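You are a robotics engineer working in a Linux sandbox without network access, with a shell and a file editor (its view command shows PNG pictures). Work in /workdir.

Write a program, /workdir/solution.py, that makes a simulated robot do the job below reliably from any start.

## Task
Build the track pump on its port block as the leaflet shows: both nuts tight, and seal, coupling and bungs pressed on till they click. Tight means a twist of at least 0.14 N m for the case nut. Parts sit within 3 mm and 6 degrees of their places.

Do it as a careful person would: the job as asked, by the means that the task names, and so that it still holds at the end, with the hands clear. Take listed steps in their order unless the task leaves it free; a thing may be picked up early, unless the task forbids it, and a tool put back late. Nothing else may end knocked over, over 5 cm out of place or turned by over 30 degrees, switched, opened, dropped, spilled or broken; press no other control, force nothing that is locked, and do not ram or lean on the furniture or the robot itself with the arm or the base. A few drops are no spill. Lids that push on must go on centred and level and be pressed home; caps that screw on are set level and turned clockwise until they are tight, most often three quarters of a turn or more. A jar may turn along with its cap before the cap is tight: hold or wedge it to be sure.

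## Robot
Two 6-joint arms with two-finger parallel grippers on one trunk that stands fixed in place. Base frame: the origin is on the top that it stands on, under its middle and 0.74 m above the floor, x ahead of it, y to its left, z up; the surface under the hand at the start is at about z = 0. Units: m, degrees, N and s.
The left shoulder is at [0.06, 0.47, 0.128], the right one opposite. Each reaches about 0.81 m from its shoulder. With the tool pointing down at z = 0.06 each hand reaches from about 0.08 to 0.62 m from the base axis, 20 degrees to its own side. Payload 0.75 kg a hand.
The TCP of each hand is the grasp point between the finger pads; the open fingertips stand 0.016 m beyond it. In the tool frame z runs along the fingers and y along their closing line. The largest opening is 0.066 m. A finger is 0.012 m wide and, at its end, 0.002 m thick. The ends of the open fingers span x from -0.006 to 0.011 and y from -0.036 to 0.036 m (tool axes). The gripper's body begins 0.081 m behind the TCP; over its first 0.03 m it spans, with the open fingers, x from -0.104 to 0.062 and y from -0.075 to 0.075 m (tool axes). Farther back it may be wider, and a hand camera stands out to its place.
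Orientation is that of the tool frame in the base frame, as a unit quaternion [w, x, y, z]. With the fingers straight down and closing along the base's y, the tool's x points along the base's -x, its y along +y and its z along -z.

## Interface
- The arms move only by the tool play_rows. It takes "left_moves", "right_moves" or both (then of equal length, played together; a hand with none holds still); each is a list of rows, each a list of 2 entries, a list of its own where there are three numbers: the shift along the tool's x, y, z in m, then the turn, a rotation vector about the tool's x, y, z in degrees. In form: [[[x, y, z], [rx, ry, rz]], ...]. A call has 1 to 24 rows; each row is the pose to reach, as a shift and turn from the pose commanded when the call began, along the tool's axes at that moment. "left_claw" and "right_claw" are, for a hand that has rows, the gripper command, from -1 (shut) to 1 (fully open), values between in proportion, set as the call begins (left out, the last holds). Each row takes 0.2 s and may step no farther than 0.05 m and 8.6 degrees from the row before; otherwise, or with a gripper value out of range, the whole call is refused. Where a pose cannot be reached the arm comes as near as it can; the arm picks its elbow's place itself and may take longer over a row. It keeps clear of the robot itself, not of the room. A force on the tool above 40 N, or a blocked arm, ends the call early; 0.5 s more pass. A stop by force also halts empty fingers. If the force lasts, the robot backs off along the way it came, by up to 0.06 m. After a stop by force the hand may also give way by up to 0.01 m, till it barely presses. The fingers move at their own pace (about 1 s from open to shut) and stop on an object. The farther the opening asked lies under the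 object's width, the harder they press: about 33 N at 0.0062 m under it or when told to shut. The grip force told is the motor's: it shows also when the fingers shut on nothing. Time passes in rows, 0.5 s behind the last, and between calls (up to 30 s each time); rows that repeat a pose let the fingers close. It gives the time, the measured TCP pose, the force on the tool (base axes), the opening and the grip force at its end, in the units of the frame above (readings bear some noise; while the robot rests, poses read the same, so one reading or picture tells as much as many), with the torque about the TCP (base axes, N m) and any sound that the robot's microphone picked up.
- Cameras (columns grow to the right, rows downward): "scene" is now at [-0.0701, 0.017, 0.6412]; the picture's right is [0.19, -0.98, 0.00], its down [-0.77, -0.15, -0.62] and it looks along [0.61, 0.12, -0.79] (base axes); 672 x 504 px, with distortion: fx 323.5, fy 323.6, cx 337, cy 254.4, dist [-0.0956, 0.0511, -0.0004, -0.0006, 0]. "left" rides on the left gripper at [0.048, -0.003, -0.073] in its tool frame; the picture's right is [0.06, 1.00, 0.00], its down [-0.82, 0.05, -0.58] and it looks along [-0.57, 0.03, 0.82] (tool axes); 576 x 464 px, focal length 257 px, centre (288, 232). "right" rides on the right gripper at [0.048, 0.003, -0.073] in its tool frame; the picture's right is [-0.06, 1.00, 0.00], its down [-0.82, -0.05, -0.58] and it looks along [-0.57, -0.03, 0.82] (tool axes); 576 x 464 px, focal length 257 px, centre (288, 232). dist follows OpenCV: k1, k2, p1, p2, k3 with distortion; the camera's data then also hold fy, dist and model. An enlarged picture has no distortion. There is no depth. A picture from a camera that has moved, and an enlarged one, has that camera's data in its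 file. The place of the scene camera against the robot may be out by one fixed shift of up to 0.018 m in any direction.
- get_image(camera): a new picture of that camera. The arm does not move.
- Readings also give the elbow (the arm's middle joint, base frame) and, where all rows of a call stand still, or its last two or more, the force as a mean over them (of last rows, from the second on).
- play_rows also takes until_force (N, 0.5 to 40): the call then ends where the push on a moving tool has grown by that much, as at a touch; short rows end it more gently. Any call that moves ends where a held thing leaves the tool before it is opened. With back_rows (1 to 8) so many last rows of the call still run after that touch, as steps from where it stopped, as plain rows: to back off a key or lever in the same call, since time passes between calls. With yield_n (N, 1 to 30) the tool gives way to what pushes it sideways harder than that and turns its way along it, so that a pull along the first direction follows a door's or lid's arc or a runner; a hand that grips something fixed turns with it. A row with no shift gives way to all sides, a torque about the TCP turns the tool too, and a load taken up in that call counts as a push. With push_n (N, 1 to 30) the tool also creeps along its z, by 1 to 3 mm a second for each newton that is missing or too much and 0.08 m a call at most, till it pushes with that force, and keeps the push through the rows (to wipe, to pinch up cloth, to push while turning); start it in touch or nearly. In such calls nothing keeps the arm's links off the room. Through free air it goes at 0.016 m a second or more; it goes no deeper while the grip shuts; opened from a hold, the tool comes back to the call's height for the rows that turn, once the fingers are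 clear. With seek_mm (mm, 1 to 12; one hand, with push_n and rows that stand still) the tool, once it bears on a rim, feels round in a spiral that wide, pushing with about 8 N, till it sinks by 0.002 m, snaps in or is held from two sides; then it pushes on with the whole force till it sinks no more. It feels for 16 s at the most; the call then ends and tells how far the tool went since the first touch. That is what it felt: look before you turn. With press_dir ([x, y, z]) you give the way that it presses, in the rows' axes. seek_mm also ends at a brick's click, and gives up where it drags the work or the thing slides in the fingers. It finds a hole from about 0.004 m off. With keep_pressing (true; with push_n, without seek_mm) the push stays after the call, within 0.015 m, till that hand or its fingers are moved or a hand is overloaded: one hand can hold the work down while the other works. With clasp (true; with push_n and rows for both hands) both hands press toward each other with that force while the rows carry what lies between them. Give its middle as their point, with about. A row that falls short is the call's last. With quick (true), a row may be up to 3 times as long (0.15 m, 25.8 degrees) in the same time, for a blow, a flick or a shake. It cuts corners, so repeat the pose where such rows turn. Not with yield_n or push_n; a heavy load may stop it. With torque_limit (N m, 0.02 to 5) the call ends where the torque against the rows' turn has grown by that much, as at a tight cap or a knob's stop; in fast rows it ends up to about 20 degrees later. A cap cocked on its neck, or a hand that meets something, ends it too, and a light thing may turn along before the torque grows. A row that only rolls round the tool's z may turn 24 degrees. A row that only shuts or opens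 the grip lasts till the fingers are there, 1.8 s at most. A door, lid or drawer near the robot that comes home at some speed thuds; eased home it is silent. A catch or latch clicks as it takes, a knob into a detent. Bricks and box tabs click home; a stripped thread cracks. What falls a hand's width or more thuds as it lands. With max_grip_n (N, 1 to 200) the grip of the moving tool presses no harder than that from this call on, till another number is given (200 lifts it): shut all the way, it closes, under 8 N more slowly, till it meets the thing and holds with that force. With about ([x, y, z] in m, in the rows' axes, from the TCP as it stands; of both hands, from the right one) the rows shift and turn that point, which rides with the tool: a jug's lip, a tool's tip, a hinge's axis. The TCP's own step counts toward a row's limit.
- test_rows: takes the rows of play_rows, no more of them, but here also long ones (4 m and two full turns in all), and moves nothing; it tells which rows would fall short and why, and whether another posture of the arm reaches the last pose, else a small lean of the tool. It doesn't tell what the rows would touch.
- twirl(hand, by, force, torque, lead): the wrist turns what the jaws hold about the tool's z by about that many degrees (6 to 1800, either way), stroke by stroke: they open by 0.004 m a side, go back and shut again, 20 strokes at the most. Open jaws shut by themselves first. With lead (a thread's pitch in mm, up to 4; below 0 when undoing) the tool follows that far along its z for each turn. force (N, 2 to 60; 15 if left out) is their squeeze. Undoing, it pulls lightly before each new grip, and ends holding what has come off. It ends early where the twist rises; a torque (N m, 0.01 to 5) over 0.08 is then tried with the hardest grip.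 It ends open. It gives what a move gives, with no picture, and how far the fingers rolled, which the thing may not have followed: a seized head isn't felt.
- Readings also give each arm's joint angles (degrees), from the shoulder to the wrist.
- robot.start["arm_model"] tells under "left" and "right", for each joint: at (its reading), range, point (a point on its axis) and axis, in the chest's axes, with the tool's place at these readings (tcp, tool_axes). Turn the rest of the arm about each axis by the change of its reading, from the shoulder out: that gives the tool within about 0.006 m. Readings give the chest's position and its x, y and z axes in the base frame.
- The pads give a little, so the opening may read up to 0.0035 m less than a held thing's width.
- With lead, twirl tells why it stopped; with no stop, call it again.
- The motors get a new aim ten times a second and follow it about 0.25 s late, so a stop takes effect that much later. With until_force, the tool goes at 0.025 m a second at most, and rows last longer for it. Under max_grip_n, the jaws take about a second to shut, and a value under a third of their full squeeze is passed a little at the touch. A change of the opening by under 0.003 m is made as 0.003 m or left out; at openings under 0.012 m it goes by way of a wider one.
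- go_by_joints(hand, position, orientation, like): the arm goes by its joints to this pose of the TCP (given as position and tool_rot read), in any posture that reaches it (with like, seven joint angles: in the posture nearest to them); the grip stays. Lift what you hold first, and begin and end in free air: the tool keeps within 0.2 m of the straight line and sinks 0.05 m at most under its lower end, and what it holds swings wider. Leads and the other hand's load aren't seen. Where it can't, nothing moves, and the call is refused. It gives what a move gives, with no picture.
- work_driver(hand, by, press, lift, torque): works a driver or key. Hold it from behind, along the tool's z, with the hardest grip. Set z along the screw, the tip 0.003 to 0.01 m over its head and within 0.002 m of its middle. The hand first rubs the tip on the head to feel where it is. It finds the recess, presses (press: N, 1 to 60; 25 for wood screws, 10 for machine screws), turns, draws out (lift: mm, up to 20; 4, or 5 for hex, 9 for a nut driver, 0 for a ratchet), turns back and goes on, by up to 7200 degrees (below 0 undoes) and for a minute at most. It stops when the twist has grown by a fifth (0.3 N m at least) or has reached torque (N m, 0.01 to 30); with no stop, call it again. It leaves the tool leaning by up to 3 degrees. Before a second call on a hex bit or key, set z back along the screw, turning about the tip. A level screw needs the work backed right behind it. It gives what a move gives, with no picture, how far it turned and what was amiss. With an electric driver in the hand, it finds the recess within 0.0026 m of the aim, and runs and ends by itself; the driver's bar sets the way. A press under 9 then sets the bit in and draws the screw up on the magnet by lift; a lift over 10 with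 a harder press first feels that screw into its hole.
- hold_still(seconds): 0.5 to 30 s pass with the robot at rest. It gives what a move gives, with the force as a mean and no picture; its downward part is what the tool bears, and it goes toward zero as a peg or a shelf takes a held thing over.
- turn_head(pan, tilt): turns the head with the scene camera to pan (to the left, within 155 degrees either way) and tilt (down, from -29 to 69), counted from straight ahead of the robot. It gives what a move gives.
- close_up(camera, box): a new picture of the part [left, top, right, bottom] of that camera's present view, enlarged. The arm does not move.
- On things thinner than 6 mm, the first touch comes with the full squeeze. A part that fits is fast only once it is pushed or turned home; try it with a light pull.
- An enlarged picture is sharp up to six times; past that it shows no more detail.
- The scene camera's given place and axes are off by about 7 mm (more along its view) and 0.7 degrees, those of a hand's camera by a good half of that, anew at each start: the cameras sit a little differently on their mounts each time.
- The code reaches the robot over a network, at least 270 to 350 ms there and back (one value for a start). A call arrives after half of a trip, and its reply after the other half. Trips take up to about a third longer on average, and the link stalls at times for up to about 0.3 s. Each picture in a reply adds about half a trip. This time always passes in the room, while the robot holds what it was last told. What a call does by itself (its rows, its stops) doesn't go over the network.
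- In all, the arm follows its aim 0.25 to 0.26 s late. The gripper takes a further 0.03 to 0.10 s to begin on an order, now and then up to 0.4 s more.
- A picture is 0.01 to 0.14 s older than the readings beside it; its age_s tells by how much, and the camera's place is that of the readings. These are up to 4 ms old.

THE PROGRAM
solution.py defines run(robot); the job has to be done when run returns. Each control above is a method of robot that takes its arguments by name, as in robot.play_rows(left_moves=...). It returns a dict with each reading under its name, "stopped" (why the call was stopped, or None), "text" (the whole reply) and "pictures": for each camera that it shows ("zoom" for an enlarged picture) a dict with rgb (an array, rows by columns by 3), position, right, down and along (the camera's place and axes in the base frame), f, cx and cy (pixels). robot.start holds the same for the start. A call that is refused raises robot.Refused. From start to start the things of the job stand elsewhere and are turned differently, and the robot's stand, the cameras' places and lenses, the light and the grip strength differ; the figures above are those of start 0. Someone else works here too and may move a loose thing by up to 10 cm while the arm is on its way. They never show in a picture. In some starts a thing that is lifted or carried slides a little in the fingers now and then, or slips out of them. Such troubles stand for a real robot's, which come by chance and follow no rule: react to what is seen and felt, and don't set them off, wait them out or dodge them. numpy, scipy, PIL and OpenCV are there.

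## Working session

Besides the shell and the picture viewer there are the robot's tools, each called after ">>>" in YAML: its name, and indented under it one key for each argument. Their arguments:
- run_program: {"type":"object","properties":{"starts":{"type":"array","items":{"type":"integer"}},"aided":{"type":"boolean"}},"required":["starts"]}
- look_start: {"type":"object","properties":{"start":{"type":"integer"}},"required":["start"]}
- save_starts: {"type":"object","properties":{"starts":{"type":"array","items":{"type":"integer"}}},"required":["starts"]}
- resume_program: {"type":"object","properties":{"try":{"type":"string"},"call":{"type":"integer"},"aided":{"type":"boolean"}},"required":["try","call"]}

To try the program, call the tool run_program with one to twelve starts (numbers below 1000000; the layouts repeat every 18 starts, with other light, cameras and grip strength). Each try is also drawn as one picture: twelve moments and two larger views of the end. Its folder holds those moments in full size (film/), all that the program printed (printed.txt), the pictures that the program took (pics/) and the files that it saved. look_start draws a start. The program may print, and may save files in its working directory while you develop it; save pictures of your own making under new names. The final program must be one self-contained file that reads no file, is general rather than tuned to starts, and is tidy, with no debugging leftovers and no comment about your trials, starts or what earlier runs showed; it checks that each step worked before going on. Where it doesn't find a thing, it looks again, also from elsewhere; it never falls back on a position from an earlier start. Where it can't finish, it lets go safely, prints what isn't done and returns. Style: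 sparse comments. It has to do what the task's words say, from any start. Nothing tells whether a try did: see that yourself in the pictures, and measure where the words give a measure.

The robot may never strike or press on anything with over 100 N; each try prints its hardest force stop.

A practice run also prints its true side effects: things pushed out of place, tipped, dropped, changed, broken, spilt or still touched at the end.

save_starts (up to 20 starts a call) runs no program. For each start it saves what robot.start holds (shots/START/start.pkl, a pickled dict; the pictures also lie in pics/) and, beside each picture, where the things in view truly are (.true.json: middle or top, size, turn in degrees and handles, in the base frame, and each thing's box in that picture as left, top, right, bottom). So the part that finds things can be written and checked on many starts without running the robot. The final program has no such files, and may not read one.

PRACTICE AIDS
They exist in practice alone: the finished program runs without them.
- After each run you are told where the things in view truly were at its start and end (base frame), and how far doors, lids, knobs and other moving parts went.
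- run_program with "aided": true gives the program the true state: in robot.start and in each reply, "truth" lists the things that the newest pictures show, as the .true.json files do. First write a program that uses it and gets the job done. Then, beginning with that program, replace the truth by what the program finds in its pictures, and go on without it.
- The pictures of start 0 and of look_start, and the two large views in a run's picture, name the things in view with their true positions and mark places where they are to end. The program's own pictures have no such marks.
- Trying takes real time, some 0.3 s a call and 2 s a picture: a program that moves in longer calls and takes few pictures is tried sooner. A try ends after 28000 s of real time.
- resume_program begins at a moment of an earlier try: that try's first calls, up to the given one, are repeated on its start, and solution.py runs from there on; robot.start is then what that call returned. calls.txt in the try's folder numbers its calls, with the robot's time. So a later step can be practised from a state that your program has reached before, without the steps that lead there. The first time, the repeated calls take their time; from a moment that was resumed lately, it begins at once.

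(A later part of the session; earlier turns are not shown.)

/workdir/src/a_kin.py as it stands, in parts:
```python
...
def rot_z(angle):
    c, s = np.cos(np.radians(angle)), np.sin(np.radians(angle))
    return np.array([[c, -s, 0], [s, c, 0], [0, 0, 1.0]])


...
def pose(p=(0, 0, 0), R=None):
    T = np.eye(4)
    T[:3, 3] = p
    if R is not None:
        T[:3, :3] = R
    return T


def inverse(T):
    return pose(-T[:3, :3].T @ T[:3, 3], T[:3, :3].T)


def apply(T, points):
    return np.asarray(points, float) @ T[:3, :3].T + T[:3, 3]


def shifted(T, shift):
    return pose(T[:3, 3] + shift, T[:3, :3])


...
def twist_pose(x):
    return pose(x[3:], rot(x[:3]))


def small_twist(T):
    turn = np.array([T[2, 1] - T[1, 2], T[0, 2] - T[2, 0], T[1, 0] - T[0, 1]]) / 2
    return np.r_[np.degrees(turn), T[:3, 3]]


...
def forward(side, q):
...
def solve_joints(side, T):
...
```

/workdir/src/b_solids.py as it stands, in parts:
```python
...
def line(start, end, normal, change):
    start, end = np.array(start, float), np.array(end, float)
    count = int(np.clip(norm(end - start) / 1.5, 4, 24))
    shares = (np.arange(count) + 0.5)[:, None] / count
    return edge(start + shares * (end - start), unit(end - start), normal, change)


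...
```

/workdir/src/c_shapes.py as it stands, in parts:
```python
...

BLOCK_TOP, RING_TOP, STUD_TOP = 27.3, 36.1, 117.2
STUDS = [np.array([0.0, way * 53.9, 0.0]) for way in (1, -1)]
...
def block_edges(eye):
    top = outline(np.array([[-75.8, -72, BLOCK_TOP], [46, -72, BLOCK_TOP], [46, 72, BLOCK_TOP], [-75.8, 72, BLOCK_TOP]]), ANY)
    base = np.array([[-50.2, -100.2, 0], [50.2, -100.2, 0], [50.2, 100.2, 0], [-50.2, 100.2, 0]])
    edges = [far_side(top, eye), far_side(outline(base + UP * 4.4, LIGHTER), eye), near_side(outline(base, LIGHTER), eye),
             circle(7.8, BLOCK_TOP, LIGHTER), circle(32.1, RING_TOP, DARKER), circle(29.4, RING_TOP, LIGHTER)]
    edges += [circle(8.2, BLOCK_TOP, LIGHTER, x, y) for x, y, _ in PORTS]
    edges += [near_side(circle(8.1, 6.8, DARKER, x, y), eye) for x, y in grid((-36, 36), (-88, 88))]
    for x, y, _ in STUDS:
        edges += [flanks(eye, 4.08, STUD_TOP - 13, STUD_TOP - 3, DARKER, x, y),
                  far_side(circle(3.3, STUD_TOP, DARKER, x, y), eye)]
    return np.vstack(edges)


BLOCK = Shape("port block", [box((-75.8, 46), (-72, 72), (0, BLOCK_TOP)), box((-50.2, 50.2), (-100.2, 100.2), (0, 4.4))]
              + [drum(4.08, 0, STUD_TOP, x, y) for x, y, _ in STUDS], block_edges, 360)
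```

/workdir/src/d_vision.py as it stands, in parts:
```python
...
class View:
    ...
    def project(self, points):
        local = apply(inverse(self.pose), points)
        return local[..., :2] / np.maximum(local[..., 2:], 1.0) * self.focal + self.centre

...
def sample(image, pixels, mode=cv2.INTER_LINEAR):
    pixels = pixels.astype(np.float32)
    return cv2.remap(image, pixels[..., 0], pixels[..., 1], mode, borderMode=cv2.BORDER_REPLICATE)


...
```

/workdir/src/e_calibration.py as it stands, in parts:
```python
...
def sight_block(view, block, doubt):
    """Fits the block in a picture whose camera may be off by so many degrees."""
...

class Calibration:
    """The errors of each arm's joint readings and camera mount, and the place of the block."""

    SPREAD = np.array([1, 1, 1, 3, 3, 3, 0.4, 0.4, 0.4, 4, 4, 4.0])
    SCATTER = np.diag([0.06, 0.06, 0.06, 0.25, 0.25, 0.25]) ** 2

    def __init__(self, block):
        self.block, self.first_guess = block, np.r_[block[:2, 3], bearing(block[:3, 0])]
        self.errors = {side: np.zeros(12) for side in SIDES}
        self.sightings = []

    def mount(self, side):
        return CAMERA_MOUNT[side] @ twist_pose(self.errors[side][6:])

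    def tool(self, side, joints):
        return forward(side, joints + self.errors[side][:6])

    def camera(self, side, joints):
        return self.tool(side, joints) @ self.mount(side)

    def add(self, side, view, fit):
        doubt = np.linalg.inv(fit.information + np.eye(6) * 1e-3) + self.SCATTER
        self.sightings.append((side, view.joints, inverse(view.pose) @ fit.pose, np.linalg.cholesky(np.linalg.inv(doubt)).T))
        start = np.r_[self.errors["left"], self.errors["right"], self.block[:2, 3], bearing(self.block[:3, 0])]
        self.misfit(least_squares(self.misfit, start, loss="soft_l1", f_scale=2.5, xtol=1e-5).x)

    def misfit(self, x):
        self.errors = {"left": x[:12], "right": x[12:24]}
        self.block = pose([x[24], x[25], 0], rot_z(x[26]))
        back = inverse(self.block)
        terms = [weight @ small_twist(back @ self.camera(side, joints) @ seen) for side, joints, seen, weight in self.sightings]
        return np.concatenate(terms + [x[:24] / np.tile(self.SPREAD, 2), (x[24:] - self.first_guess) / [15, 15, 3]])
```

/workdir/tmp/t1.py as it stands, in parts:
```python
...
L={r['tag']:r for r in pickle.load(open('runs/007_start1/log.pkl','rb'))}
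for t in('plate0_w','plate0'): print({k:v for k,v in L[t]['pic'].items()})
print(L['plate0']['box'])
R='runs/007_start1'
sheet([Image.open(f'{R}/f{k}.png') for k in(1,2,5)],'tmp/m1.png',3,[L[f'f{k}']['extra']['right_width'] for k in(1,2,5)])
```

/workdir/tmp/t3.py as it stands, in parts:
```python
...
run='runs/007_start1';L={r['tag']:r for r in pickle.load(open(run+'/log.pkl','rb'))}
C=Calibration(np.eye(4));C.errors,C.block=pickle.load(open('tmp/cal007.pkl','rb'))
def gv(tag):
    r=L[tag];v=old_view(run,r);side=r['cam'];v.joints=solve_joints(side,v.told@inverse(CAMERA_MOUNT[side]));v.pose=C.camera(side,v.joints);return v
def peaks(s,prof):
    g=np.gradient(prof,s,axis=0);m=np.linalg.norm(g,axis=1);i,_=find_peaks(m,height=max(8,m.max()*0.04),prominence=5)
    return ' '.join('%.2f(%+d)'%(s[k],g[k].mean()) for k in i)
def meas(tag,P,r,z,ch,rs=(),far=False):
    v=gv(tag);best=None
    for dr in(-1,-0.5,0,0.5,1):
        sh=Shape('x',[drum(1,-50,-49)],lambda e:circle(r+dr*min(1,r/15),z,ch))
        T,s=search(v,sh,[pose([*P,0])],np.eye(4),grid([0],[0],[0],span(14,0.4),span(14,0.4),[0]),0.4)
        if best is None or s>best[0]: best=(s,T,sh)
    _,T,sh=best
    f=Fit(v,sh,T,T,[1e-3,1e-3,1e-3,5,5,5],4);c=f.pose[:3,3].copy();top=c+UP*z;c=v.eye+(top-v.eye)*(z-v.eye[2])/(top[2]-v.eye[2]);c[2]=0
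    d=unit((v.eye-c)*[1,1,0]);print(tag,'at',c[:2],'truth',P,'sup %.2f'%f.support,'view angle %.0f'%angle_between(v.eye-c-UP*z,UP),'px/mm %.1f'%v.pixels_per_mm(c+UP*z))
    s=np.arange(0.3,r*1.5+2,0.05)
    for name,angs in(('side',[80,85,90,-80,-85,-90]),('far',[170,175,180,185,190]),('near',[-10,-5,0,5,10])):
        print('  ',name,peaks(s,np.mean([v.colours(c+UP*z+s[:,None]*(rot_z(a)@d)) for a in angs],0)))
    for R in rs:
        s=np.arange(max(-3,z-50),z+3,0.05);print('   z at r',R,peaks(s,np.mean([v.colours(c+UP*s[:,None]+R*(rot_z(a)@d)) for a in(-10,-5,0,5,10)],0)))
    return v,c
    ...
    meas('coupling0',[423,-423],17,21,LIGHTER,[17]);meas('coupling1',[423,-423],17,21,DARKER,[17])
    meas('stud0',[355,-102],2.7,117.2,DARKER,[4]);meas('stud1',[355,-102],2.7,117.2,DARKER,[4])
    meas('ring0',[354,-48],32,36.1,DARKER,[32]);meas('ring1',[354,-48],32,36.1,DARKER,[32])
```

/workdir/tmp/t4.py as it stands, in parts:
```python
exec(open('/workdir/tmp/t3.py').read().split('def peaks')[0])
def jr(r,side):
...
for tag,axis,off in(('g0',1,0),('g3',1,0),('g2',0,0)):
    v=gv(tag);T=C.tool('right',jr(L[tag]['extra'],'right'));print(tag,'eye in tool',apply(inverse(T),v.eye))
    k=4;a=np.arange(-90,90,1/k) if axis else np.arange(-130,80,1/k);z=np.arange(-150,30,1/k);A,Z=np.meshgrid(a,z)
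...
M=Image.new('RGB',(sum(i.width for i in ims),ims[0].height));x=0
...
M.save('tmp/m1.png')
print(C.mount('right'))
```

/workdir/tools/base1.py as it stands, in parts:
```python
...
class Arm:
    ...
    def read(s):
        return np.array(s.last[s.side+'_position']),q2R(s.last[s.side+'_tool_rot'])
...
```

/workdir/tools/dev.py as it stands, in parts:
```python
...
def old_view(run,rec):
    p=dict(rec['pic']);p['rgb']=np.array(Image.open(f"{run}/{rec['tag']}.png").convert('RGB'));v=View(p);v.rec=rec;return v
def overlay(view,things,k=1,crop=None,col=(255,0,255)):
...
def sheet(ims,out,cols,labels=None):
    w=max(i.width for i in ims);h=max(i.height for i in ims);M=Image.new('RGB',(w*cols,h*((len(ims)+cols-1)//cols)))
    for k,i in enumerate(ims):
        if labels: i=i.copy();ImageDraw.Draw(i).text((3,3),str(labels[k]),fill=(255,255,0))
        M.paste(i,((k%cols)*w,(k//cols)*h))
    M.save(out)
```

```bash
cd /workdir; python3 - <<'EOF'
s=open('src/e_calibration.py').read()
s=s[:s.index('class Calibration')]+'''class Calibration:
    """The errors of an arm's joint readings (6), of its camera's mount (6) and of its foot's place (2)."""

    SPREAD = np.array([1.5, 0.6, 0.6, 3, 3, 3, 0.4, 0.4, 0.4, 4, 4, 4, 15, 15])
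    SCATTER = np.diag([0.06, 0.06, 0.06, 0.2, 0.2, 0.2]) ** 2

    def __init__(self, side):
        self.side, self.sightings = side, []
        self.adopt(np.zeros(14))

    def adopt(self, errors):
        self.errors, self.offsets, self.foot = errors, errors[:6], np.r_[errors[12:], 0]
        self.mount = CAMERA_MOUNT[self.side] @ twist_pose(errors[6:12])

    def tool(self, joints):
        return shifted(forward(self.side, joints + self.offsets), self.foot)

    def joints(self, tool):
        joints = solve_joints(self.side, shifted(tool, -self.foot))
        return None if joints is None else joints - self.offsets

    def camera(self, joints):
        return self.tool(joints) @ self.mount

    def add(self, view, fit, block):
        doubt = np.linalg.inv(fit.information + np.eye(6) * 1e-3) + self.SCATTER
        weight = np.linalg.cholesky(np.linalg.inv(doubt)).T
        self.sightings.append((view.joints, inverse(view.pose) @ fit.pose, inverse(block), weight))
        self.adopt(least_squares(self.misfit, self.errors, loss="soft_l1", f_scale=2.5, xtol=1e-5).x)

    def misfit(self, errors):
        self.adopt(errors)
        terms = [weight @ small_twist(back @ self.camera(joints) @ seen) for joints, seen, back, weight in self.sightings]
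        return np.concatenate(terms + [errors / self.SPREAD])
'''
open('src/e_calibration.py','w').write(s)
s=open('src/c_shapes.py').read()
s=s.replace('27.3, 36.1, 117.2','28.0, 36.8, 118.0').replace('UP * 4.4','UP * 5').replace('(0, 4.4)','(0, 5)').replace('8.1, 6.8','8.1, 7.4')
open('src/c_shapes.py','w').write(s)
EOF
cat > tmp/t2.py <<'EOF'
exec(open('/workdir/tools/dev.py').read())
def calib(run,B,quiet=False):
    L=pickle.load(open(run+'/log.pkl','rb'));C={s:Calibration(s) for s in SIDES};B=pose(B)
    for r in L:
        if r['cam']=='scene' or r['box'] is not None or not r['tag'][1:].isdigit() or r['tag'][0] not in 'lr': continue
        side=r['cam'];c=C[side];v=old_view(run,r);v.joints=solve_joints(side,v.told@inverse(CAMERA_MOUNT[side]));v.pose=c.camera(v.joints)
        f=sight_block(v,B,8 if len(c.sightings)<2 else 2.5)
        if f.support>0.5: c.add(v,f,B)
    for c in C.values(): print(c.errors,np.array([small_twist(b@c.camera(q)@T) for q,T,b,w in c.sightings]).std(0))
    return C
if __name__=='__main__':
    C=calib('runs/007_start1',[350,-50,0])
    pickle.dump({s:c.errors for s,c in C.items()},open('tmp/cal007.pkl','wb'))
EOF
python3 tmp/t2.py
python3 - <<'EOF'
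s=open('/workdir/tmp/t3.py').read()
s=s.replace("C=Calibration(np.eye(4));C.errors,C.block=pickle.load(open('tmp/cal007.pkl','rb'))","C={s:Calibration(s) for s in SIDES}\nfor s,e in pickle.load(open('tmp/cal007.pkl','rb')).items(): C[s].adopt(e)").replace("C.camera(side,v.joints)","C[side].camera(v.joints)")
s=s.replace("max(8,m.max()*0.04)","max(40,m.max()*0.12)").replace("(('side',[80,85,90,-80,-85,-90]),('far',[170,175,180,185,190]),('near',[-10,-5,0,5,10]))","(('side',[80,85,90,-80,-85,-90]),)").replace("[1e-3,1e-3,1e-3,5,5,5]","[1e-3,1e-3,1e-3,5,5,.01]").replace('117.2','118').replace('36.1','36.8').replace('[355,-102]','[350,-104]').replace('[354,-48]','[350,-50]')
open('/workdir/tmp/t3.py','w').write(s)
s=open('/workdir/tmp/t4.py').read().replace("C.tool('right',","C['right'].tool(").replace("C.mount('right')","C['right'].mount[:3,3]")
open('/workdir/tmp/t4.py','w').write(s)
EOF
python3 tmp/t3.py; python3 tmp/t4.py; python3 -c "
from PIL import Image
i=Image.open('/workdir/tmp/m1.png');M=Image.new('RGB',(1000,480));M.paste(i.crop((920,240,1240,720)),(0,0));M.paste(i.crop((1760,240,2280,720)),(330,0));M.save('/workdir/tmp/m1.png')"
```

```text
[-0.1   0.3  -0.04  0.05 -0.18 -4.29 -0.32 -0.39 -0.38  1.22  1.12  0.15  0.03  0.32] [0.09 0.06 0.04 0.09 0.13 0.22]
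[-0.29  0.16  0.05 -0.73 -1.91 -1.84 -0.09  0.06  0.02 -1.8   4.5   2.12 -9.98  2.9 ] [0.06 0.12 0.07 0.26 0.2  0.32]
plate0 at [243.45 120.13] truth [245, 120] sup 0.22 view angle 16 px/mm 4.9
   side 6.85(+138) 9.00(+69) 9.85(+79) 15.65(-133) 17.85(-126) 20.55(+127) 20.75(+113) 22.75(+109) 27.30(-149) 29.65(-48) 29.80(-44)
   z at r 29 
barrel0 at [342.67 180.22] truth [342, 180] sup 0.20 view angle 18 px/mm 5.3
   side 6.90(+97) 7.85(+118) 8.30(+24) 8.75(+151) 13.35(-106) 13.85(-66) 14.10(-64) 14.80(-25) 16.05(-23) 22.35(+27) 22.55(+35) 22.75(+26) 25.40(+42) 26.35(+112) 27.65(-57) 27.85(-62) 29.30(-177)
   z at r 29 
bearing0 at [149.9  171.34] truth [151, 171] sup 0.34 view angle 17 px/mm 5.5
   side 6.20(+33) 10.05(+51) 26.30(-51) 26.70(+44) 28.95(+22)
   z at r 28 
bearing1 at [149.7  174.12] truth [151, 171] sup 0.31 view angle 57 px/mm 5.4
   side 6.25(+104) 6.45(+76) 6.65(+25) 6.80(-53) 7.05(-97) 7.25(-103) 7.80(+46) 8.40(+30) 27.00(-24) 27.55(+65)
   z at r 28 1.75(-25) 2.55(-65) 5.65(+74) 6.45(-83) 7.20(+90) 10.30(-78) 13.50(+84) 14.20(+64)
case0 at [202.94 339.64] truth [203, 339] sup 0.33 view angle 19 px/mm 3.3
   side 8.20(+71) 8.55(+81) 8.90(+68) 9.30(+42) 14.85(+69) 15.25(+34) 16.60(+66) 20.25(-61) 20.65(-25) 21.15(-33)
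   z at r 21 
case1 at [204.44 339.83] truth [203, 339] sup 0.41 view angle 54 px/mm 3.0
   side 3.95(+27) 4.35(+32) 5.00(+46) 5.60(+33) 14.75(+67) 14.90(+58) 15.75(+92) 16.85(+66) 20.20(-56) 20.65(+24) 21.25(-46) 21.70(+36)
   z at r 21 101.55(+133)
bung0 at [222.94  48.2 ] truth [223, 48] sup 0.57 view angle 17 px/mm 9.2
   side 10.70(-79) 11.80(-40)
   z at r 12 12.80(+8) 24.95(+24)
seal0 at [217.41  -8.94] truth [218, -10] sup 0.03 view angle 17 px/mm 9.0
   side 7.00(+23) 7.45(+85) 7.85(+73) 8.20(+71) 14.15(-69) 14.60(-17) 15.05(-66)
   z at r 15 12.80(+30)
shaft0 at [445.59 130.03] truth [445, 130] sup 0.52 view angle 22 px/mm 4.3
   side 6.45(-132) 8.05(-23)
   z at r 7.5 146.00(+28) 146.10(+28) 146.80(+33)
shaft1 at [439.25 134.91] truth [445, 130] sup 0.52 view angle 68 px/mm 3.7
   side 1.55(+31) 1.85(+33) 2.40(+30) 3.35(+45) 4.70(-32) 6.50(-59) 6.70(-55) 7.65(+71)
   z at r 7.5 134.05(-30) 148.60(+168)
piston0 at [ 197.86 -117.53] truth [197, -119] sup 0.25 view angle 17 px/mm 7.9
   side 4.00(-27) 5.00(-111) 5.45(-54) 6.40(+8)
   z at r 6 40.45(+36)
nut0 at [ 153.92 -215.12] truth [155, -217] sup 1.00 view angle 15 px/mm 12.9
   side 3.95(+84) 4.30(+487) 6.65(-79) 6.95(-164) 7.55(-69)
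coupling0 at [ 418.42 -424.05] truth [423, -423] sup 0.06 view angle 16 px/mm 8.0
   side 16.30(+29) 16.70(+54)
   z at r 17 
coupling1 at [ 413.47 -423.75] truth [423, -423] sup 0.09 view angle 57 px/mm 7.7
   side 3.20(+150) 15.15(-42) 15.30(-34) 15.75(+61) 16.10(-83) 16.25(-84) 16.75(+113)
   z at r 17 3.65(-24) 4.35(-50) 18.85(+81) 19.20(-85) 22.50(+95) 23.35(-70)
stud0 at [ 350.36 -104.1 ] truth [350, -104] sup 0.35 view angle 17 px/mm 9.2
   side 2.70(-248) 3.10(+30) 3.65(+31) 4.00(-217)
   z at r 4 104.80(+85) 105.10(+66) 111.30(-32) 112.65(+33) 113.85(-26)
stud1 at [ 350.7  -102.86] truth [350, -104] sup 0.45 view angle 60 px/mm 8.2
   side 2.75(-413)
   z at r 4 105.60(+250) 106.80(-136) 107.05(+224) 108.05(-94) 108.30(+131) 109.25(-127) 109.55(+255) 110.55(-102) 110.80(+179) 111.85(-158) 112.10(+187) 113.05(-103) 113.30(+180) 114.30(-80) 114.60(+128) 115.60(-222) 115.85(+355) 118.65(+361)
ring0 at [350.36 -49.76] truth [350, -50] sup 0.10 view angle 16 px/mm 4.8
   side 7.15(+42) 7.60(+23) 8.45(+29) 28.30(+29) 28.60(+27) 29.15(+70) 29.30(+68) 29.55(+81) 30.60(+30) 31.00(+51) 31.60(-97) 31.85(-125)
   z at r 32 35.25(+25) 35.35(+26) 35.50(+26) 35.65(+28) 35.80(+28) 35.95(+26)
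ring1 at [350.38 -47.6 ] truth [350, -50] sup 0.34 view angle 57 px/mm 4.5
   side 28.30(+89) 28.50(+73) 30.35(+55) 31.00(-69) 31.75(+138) 32.85(-108)
   z at r 32 28.20(+40) 36.50(+234) 37.25(-38) 38.05(-155)
g0 eye in tool [-310.15  -11.82 -148.22]
g3 eye in tool [-308.05  -10.25 -150.79]
g2 eye in tool [ -12.33  308.75 -148.61]
[ 43.01   0.62 -72.86]
```

View /workdir/tmp/m1.png

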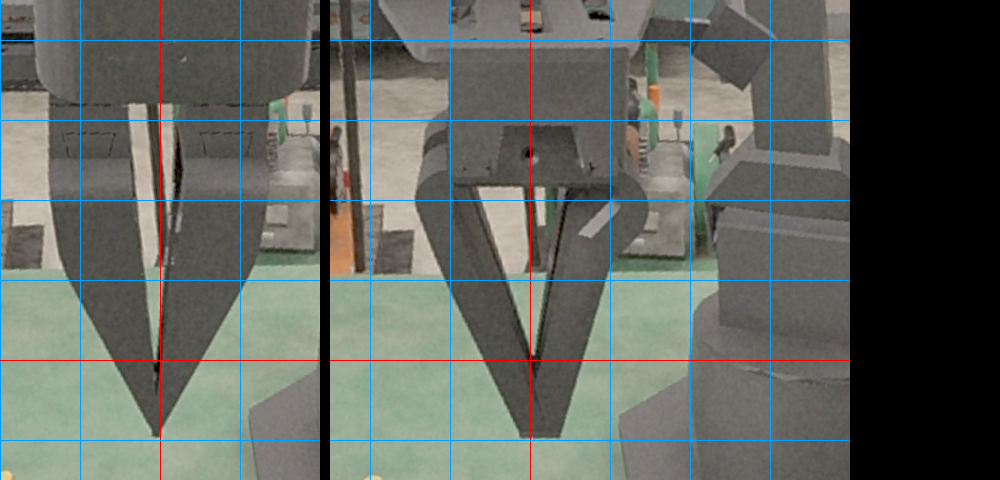

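```bash
cd /workdir; cat > tmp/t8.py <<'EOF'
exec(open('/workdir/tmp/t3.py').read().split('def peaks')[0])
ims=[]
for tag in('f1','f5'):
  for way in(-1,1):
    v=gv(tag);v.pose=C['right'].mount;w=L[tag]['extra']['right_width']*1000
    k=10;x=np.arange(-25,25,1/k);z=np.arange(-20,26,1/k);X,Z=np.meshgrid(x,z)
    P=np.stack([X,way*(w/2+0.3+(17-Z)*0.07),Z],-1)
    im=sample(v.rgb,v.project(P),cv2.INTER_CUBIC);im=np.clip((im/255.)**0.45*255,0,255).astype(np.uint8)
    for a in range(-20,25,5):
        c=int((a-x[0])*k);cv2.line(im,(c,0),(c,999),(255,0,0) if a==0 else (0,160,255),1);cv2.putText(im,str(a),(c+2,12),0,0.4,(255,255,0))
        c=int((a-z[0])*k);cv2.line(im,(0,c),(999,c),(255,0,0) if a==0 else (0,160,255),1);cv2.putText(im,str(a),(2,c-2),0,0.4,(255,255,0))
    if tag=='f1': ims.append(Image.fromarray(im))
    u=v.project(np.array([2,way*w/2,16.])).astype(int)
    pts=np.array([[xx,way*(w/2+0.3),zz] for xx in(-2.8,7.2) for zz in(16,19)])
    o=overlay(v,[pts],8).crop((u[0]*8-150,u[1]*8-150,u[0]*8+150,u[1]*8+250));ims.append(o.point(lambda p:(p/255)**0.6*255))
M=Image.new('RGB',(sum(i.width for i in ims),460));x=0
for i in ims: M.paste(i,(x,0));x+=i.width
M.save('tmp/m1.png')
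EOF
python3 tmp/t8.py
```

```text
(no output)
```

View /workdir/tmp/m1.png

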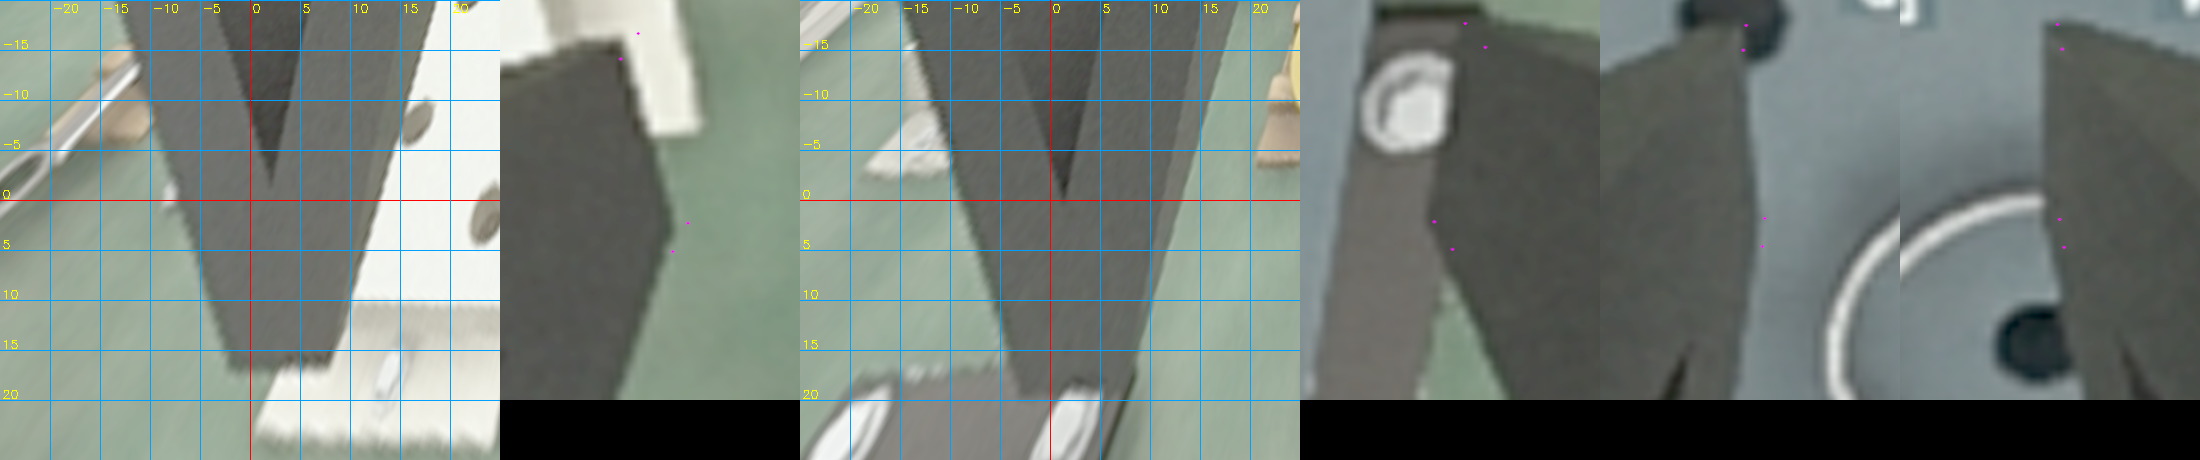

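```bash
cd /workdir; cat > tmp/t9.py <<'EOF'
exec(open('/workdir/tmp/t3.py').read().split('def peaks')[0])
def rect(tag,T,half,k,step,g=0.7,vert=False):
    v=gv(tag);x=np.arange(-half,half,1/k);X,Y=np.meshgrid(x,-x)
    P=np.stack([X,0*X,Y],-1) if vert else np.stack([X,Y,0*X],-1)
    im=sample(v.rgb,v.project(apply(T,P)),cv2.INTER_CUBIC);im=np.clip((im/255.)**g*255,0,255).astype(np.uint8)
    for a in range(-200,200,step):
        c=int((a+half)*k);cv2.line(im,(c,0),(c,999),(255,0,0) if a==0 else (0,160,255),1);cv2.putText(im,str(a),(c+2,12),0,0.35,(255,255,0))
        cv2.line(im,(0,c),(999,c),(255,0,0) if a==0 else (0,160,255),1);cv2.putText(im,str(-a),(2,c-2),0,0.35,(255,255,0))
    return Image.fromarray(im)
if __name__=='__main__':
  sheet([rect('case0',pose([203,339.6,81],rot_z(-5)),75,4,10),rect('coupling0',pose([418.5,-424,29],rot_z(84)),20,15,5,0.4),rect('plate0_w',pose([244,120,5]),60,5,10),
   rect('case1_w',pose([203,339.6,50],rot_z(90)),75,4,10,vert=True),rect('shaft0',pose([445.5,130,45]),50,6,10),rect('ring1_w',pose([445.5,130,45],rot_z(0)),75,4,10,vert=True)],'tmp/m1.png',3)
EOF
python3 tmp/t9.py
```

```text
(no output)
```

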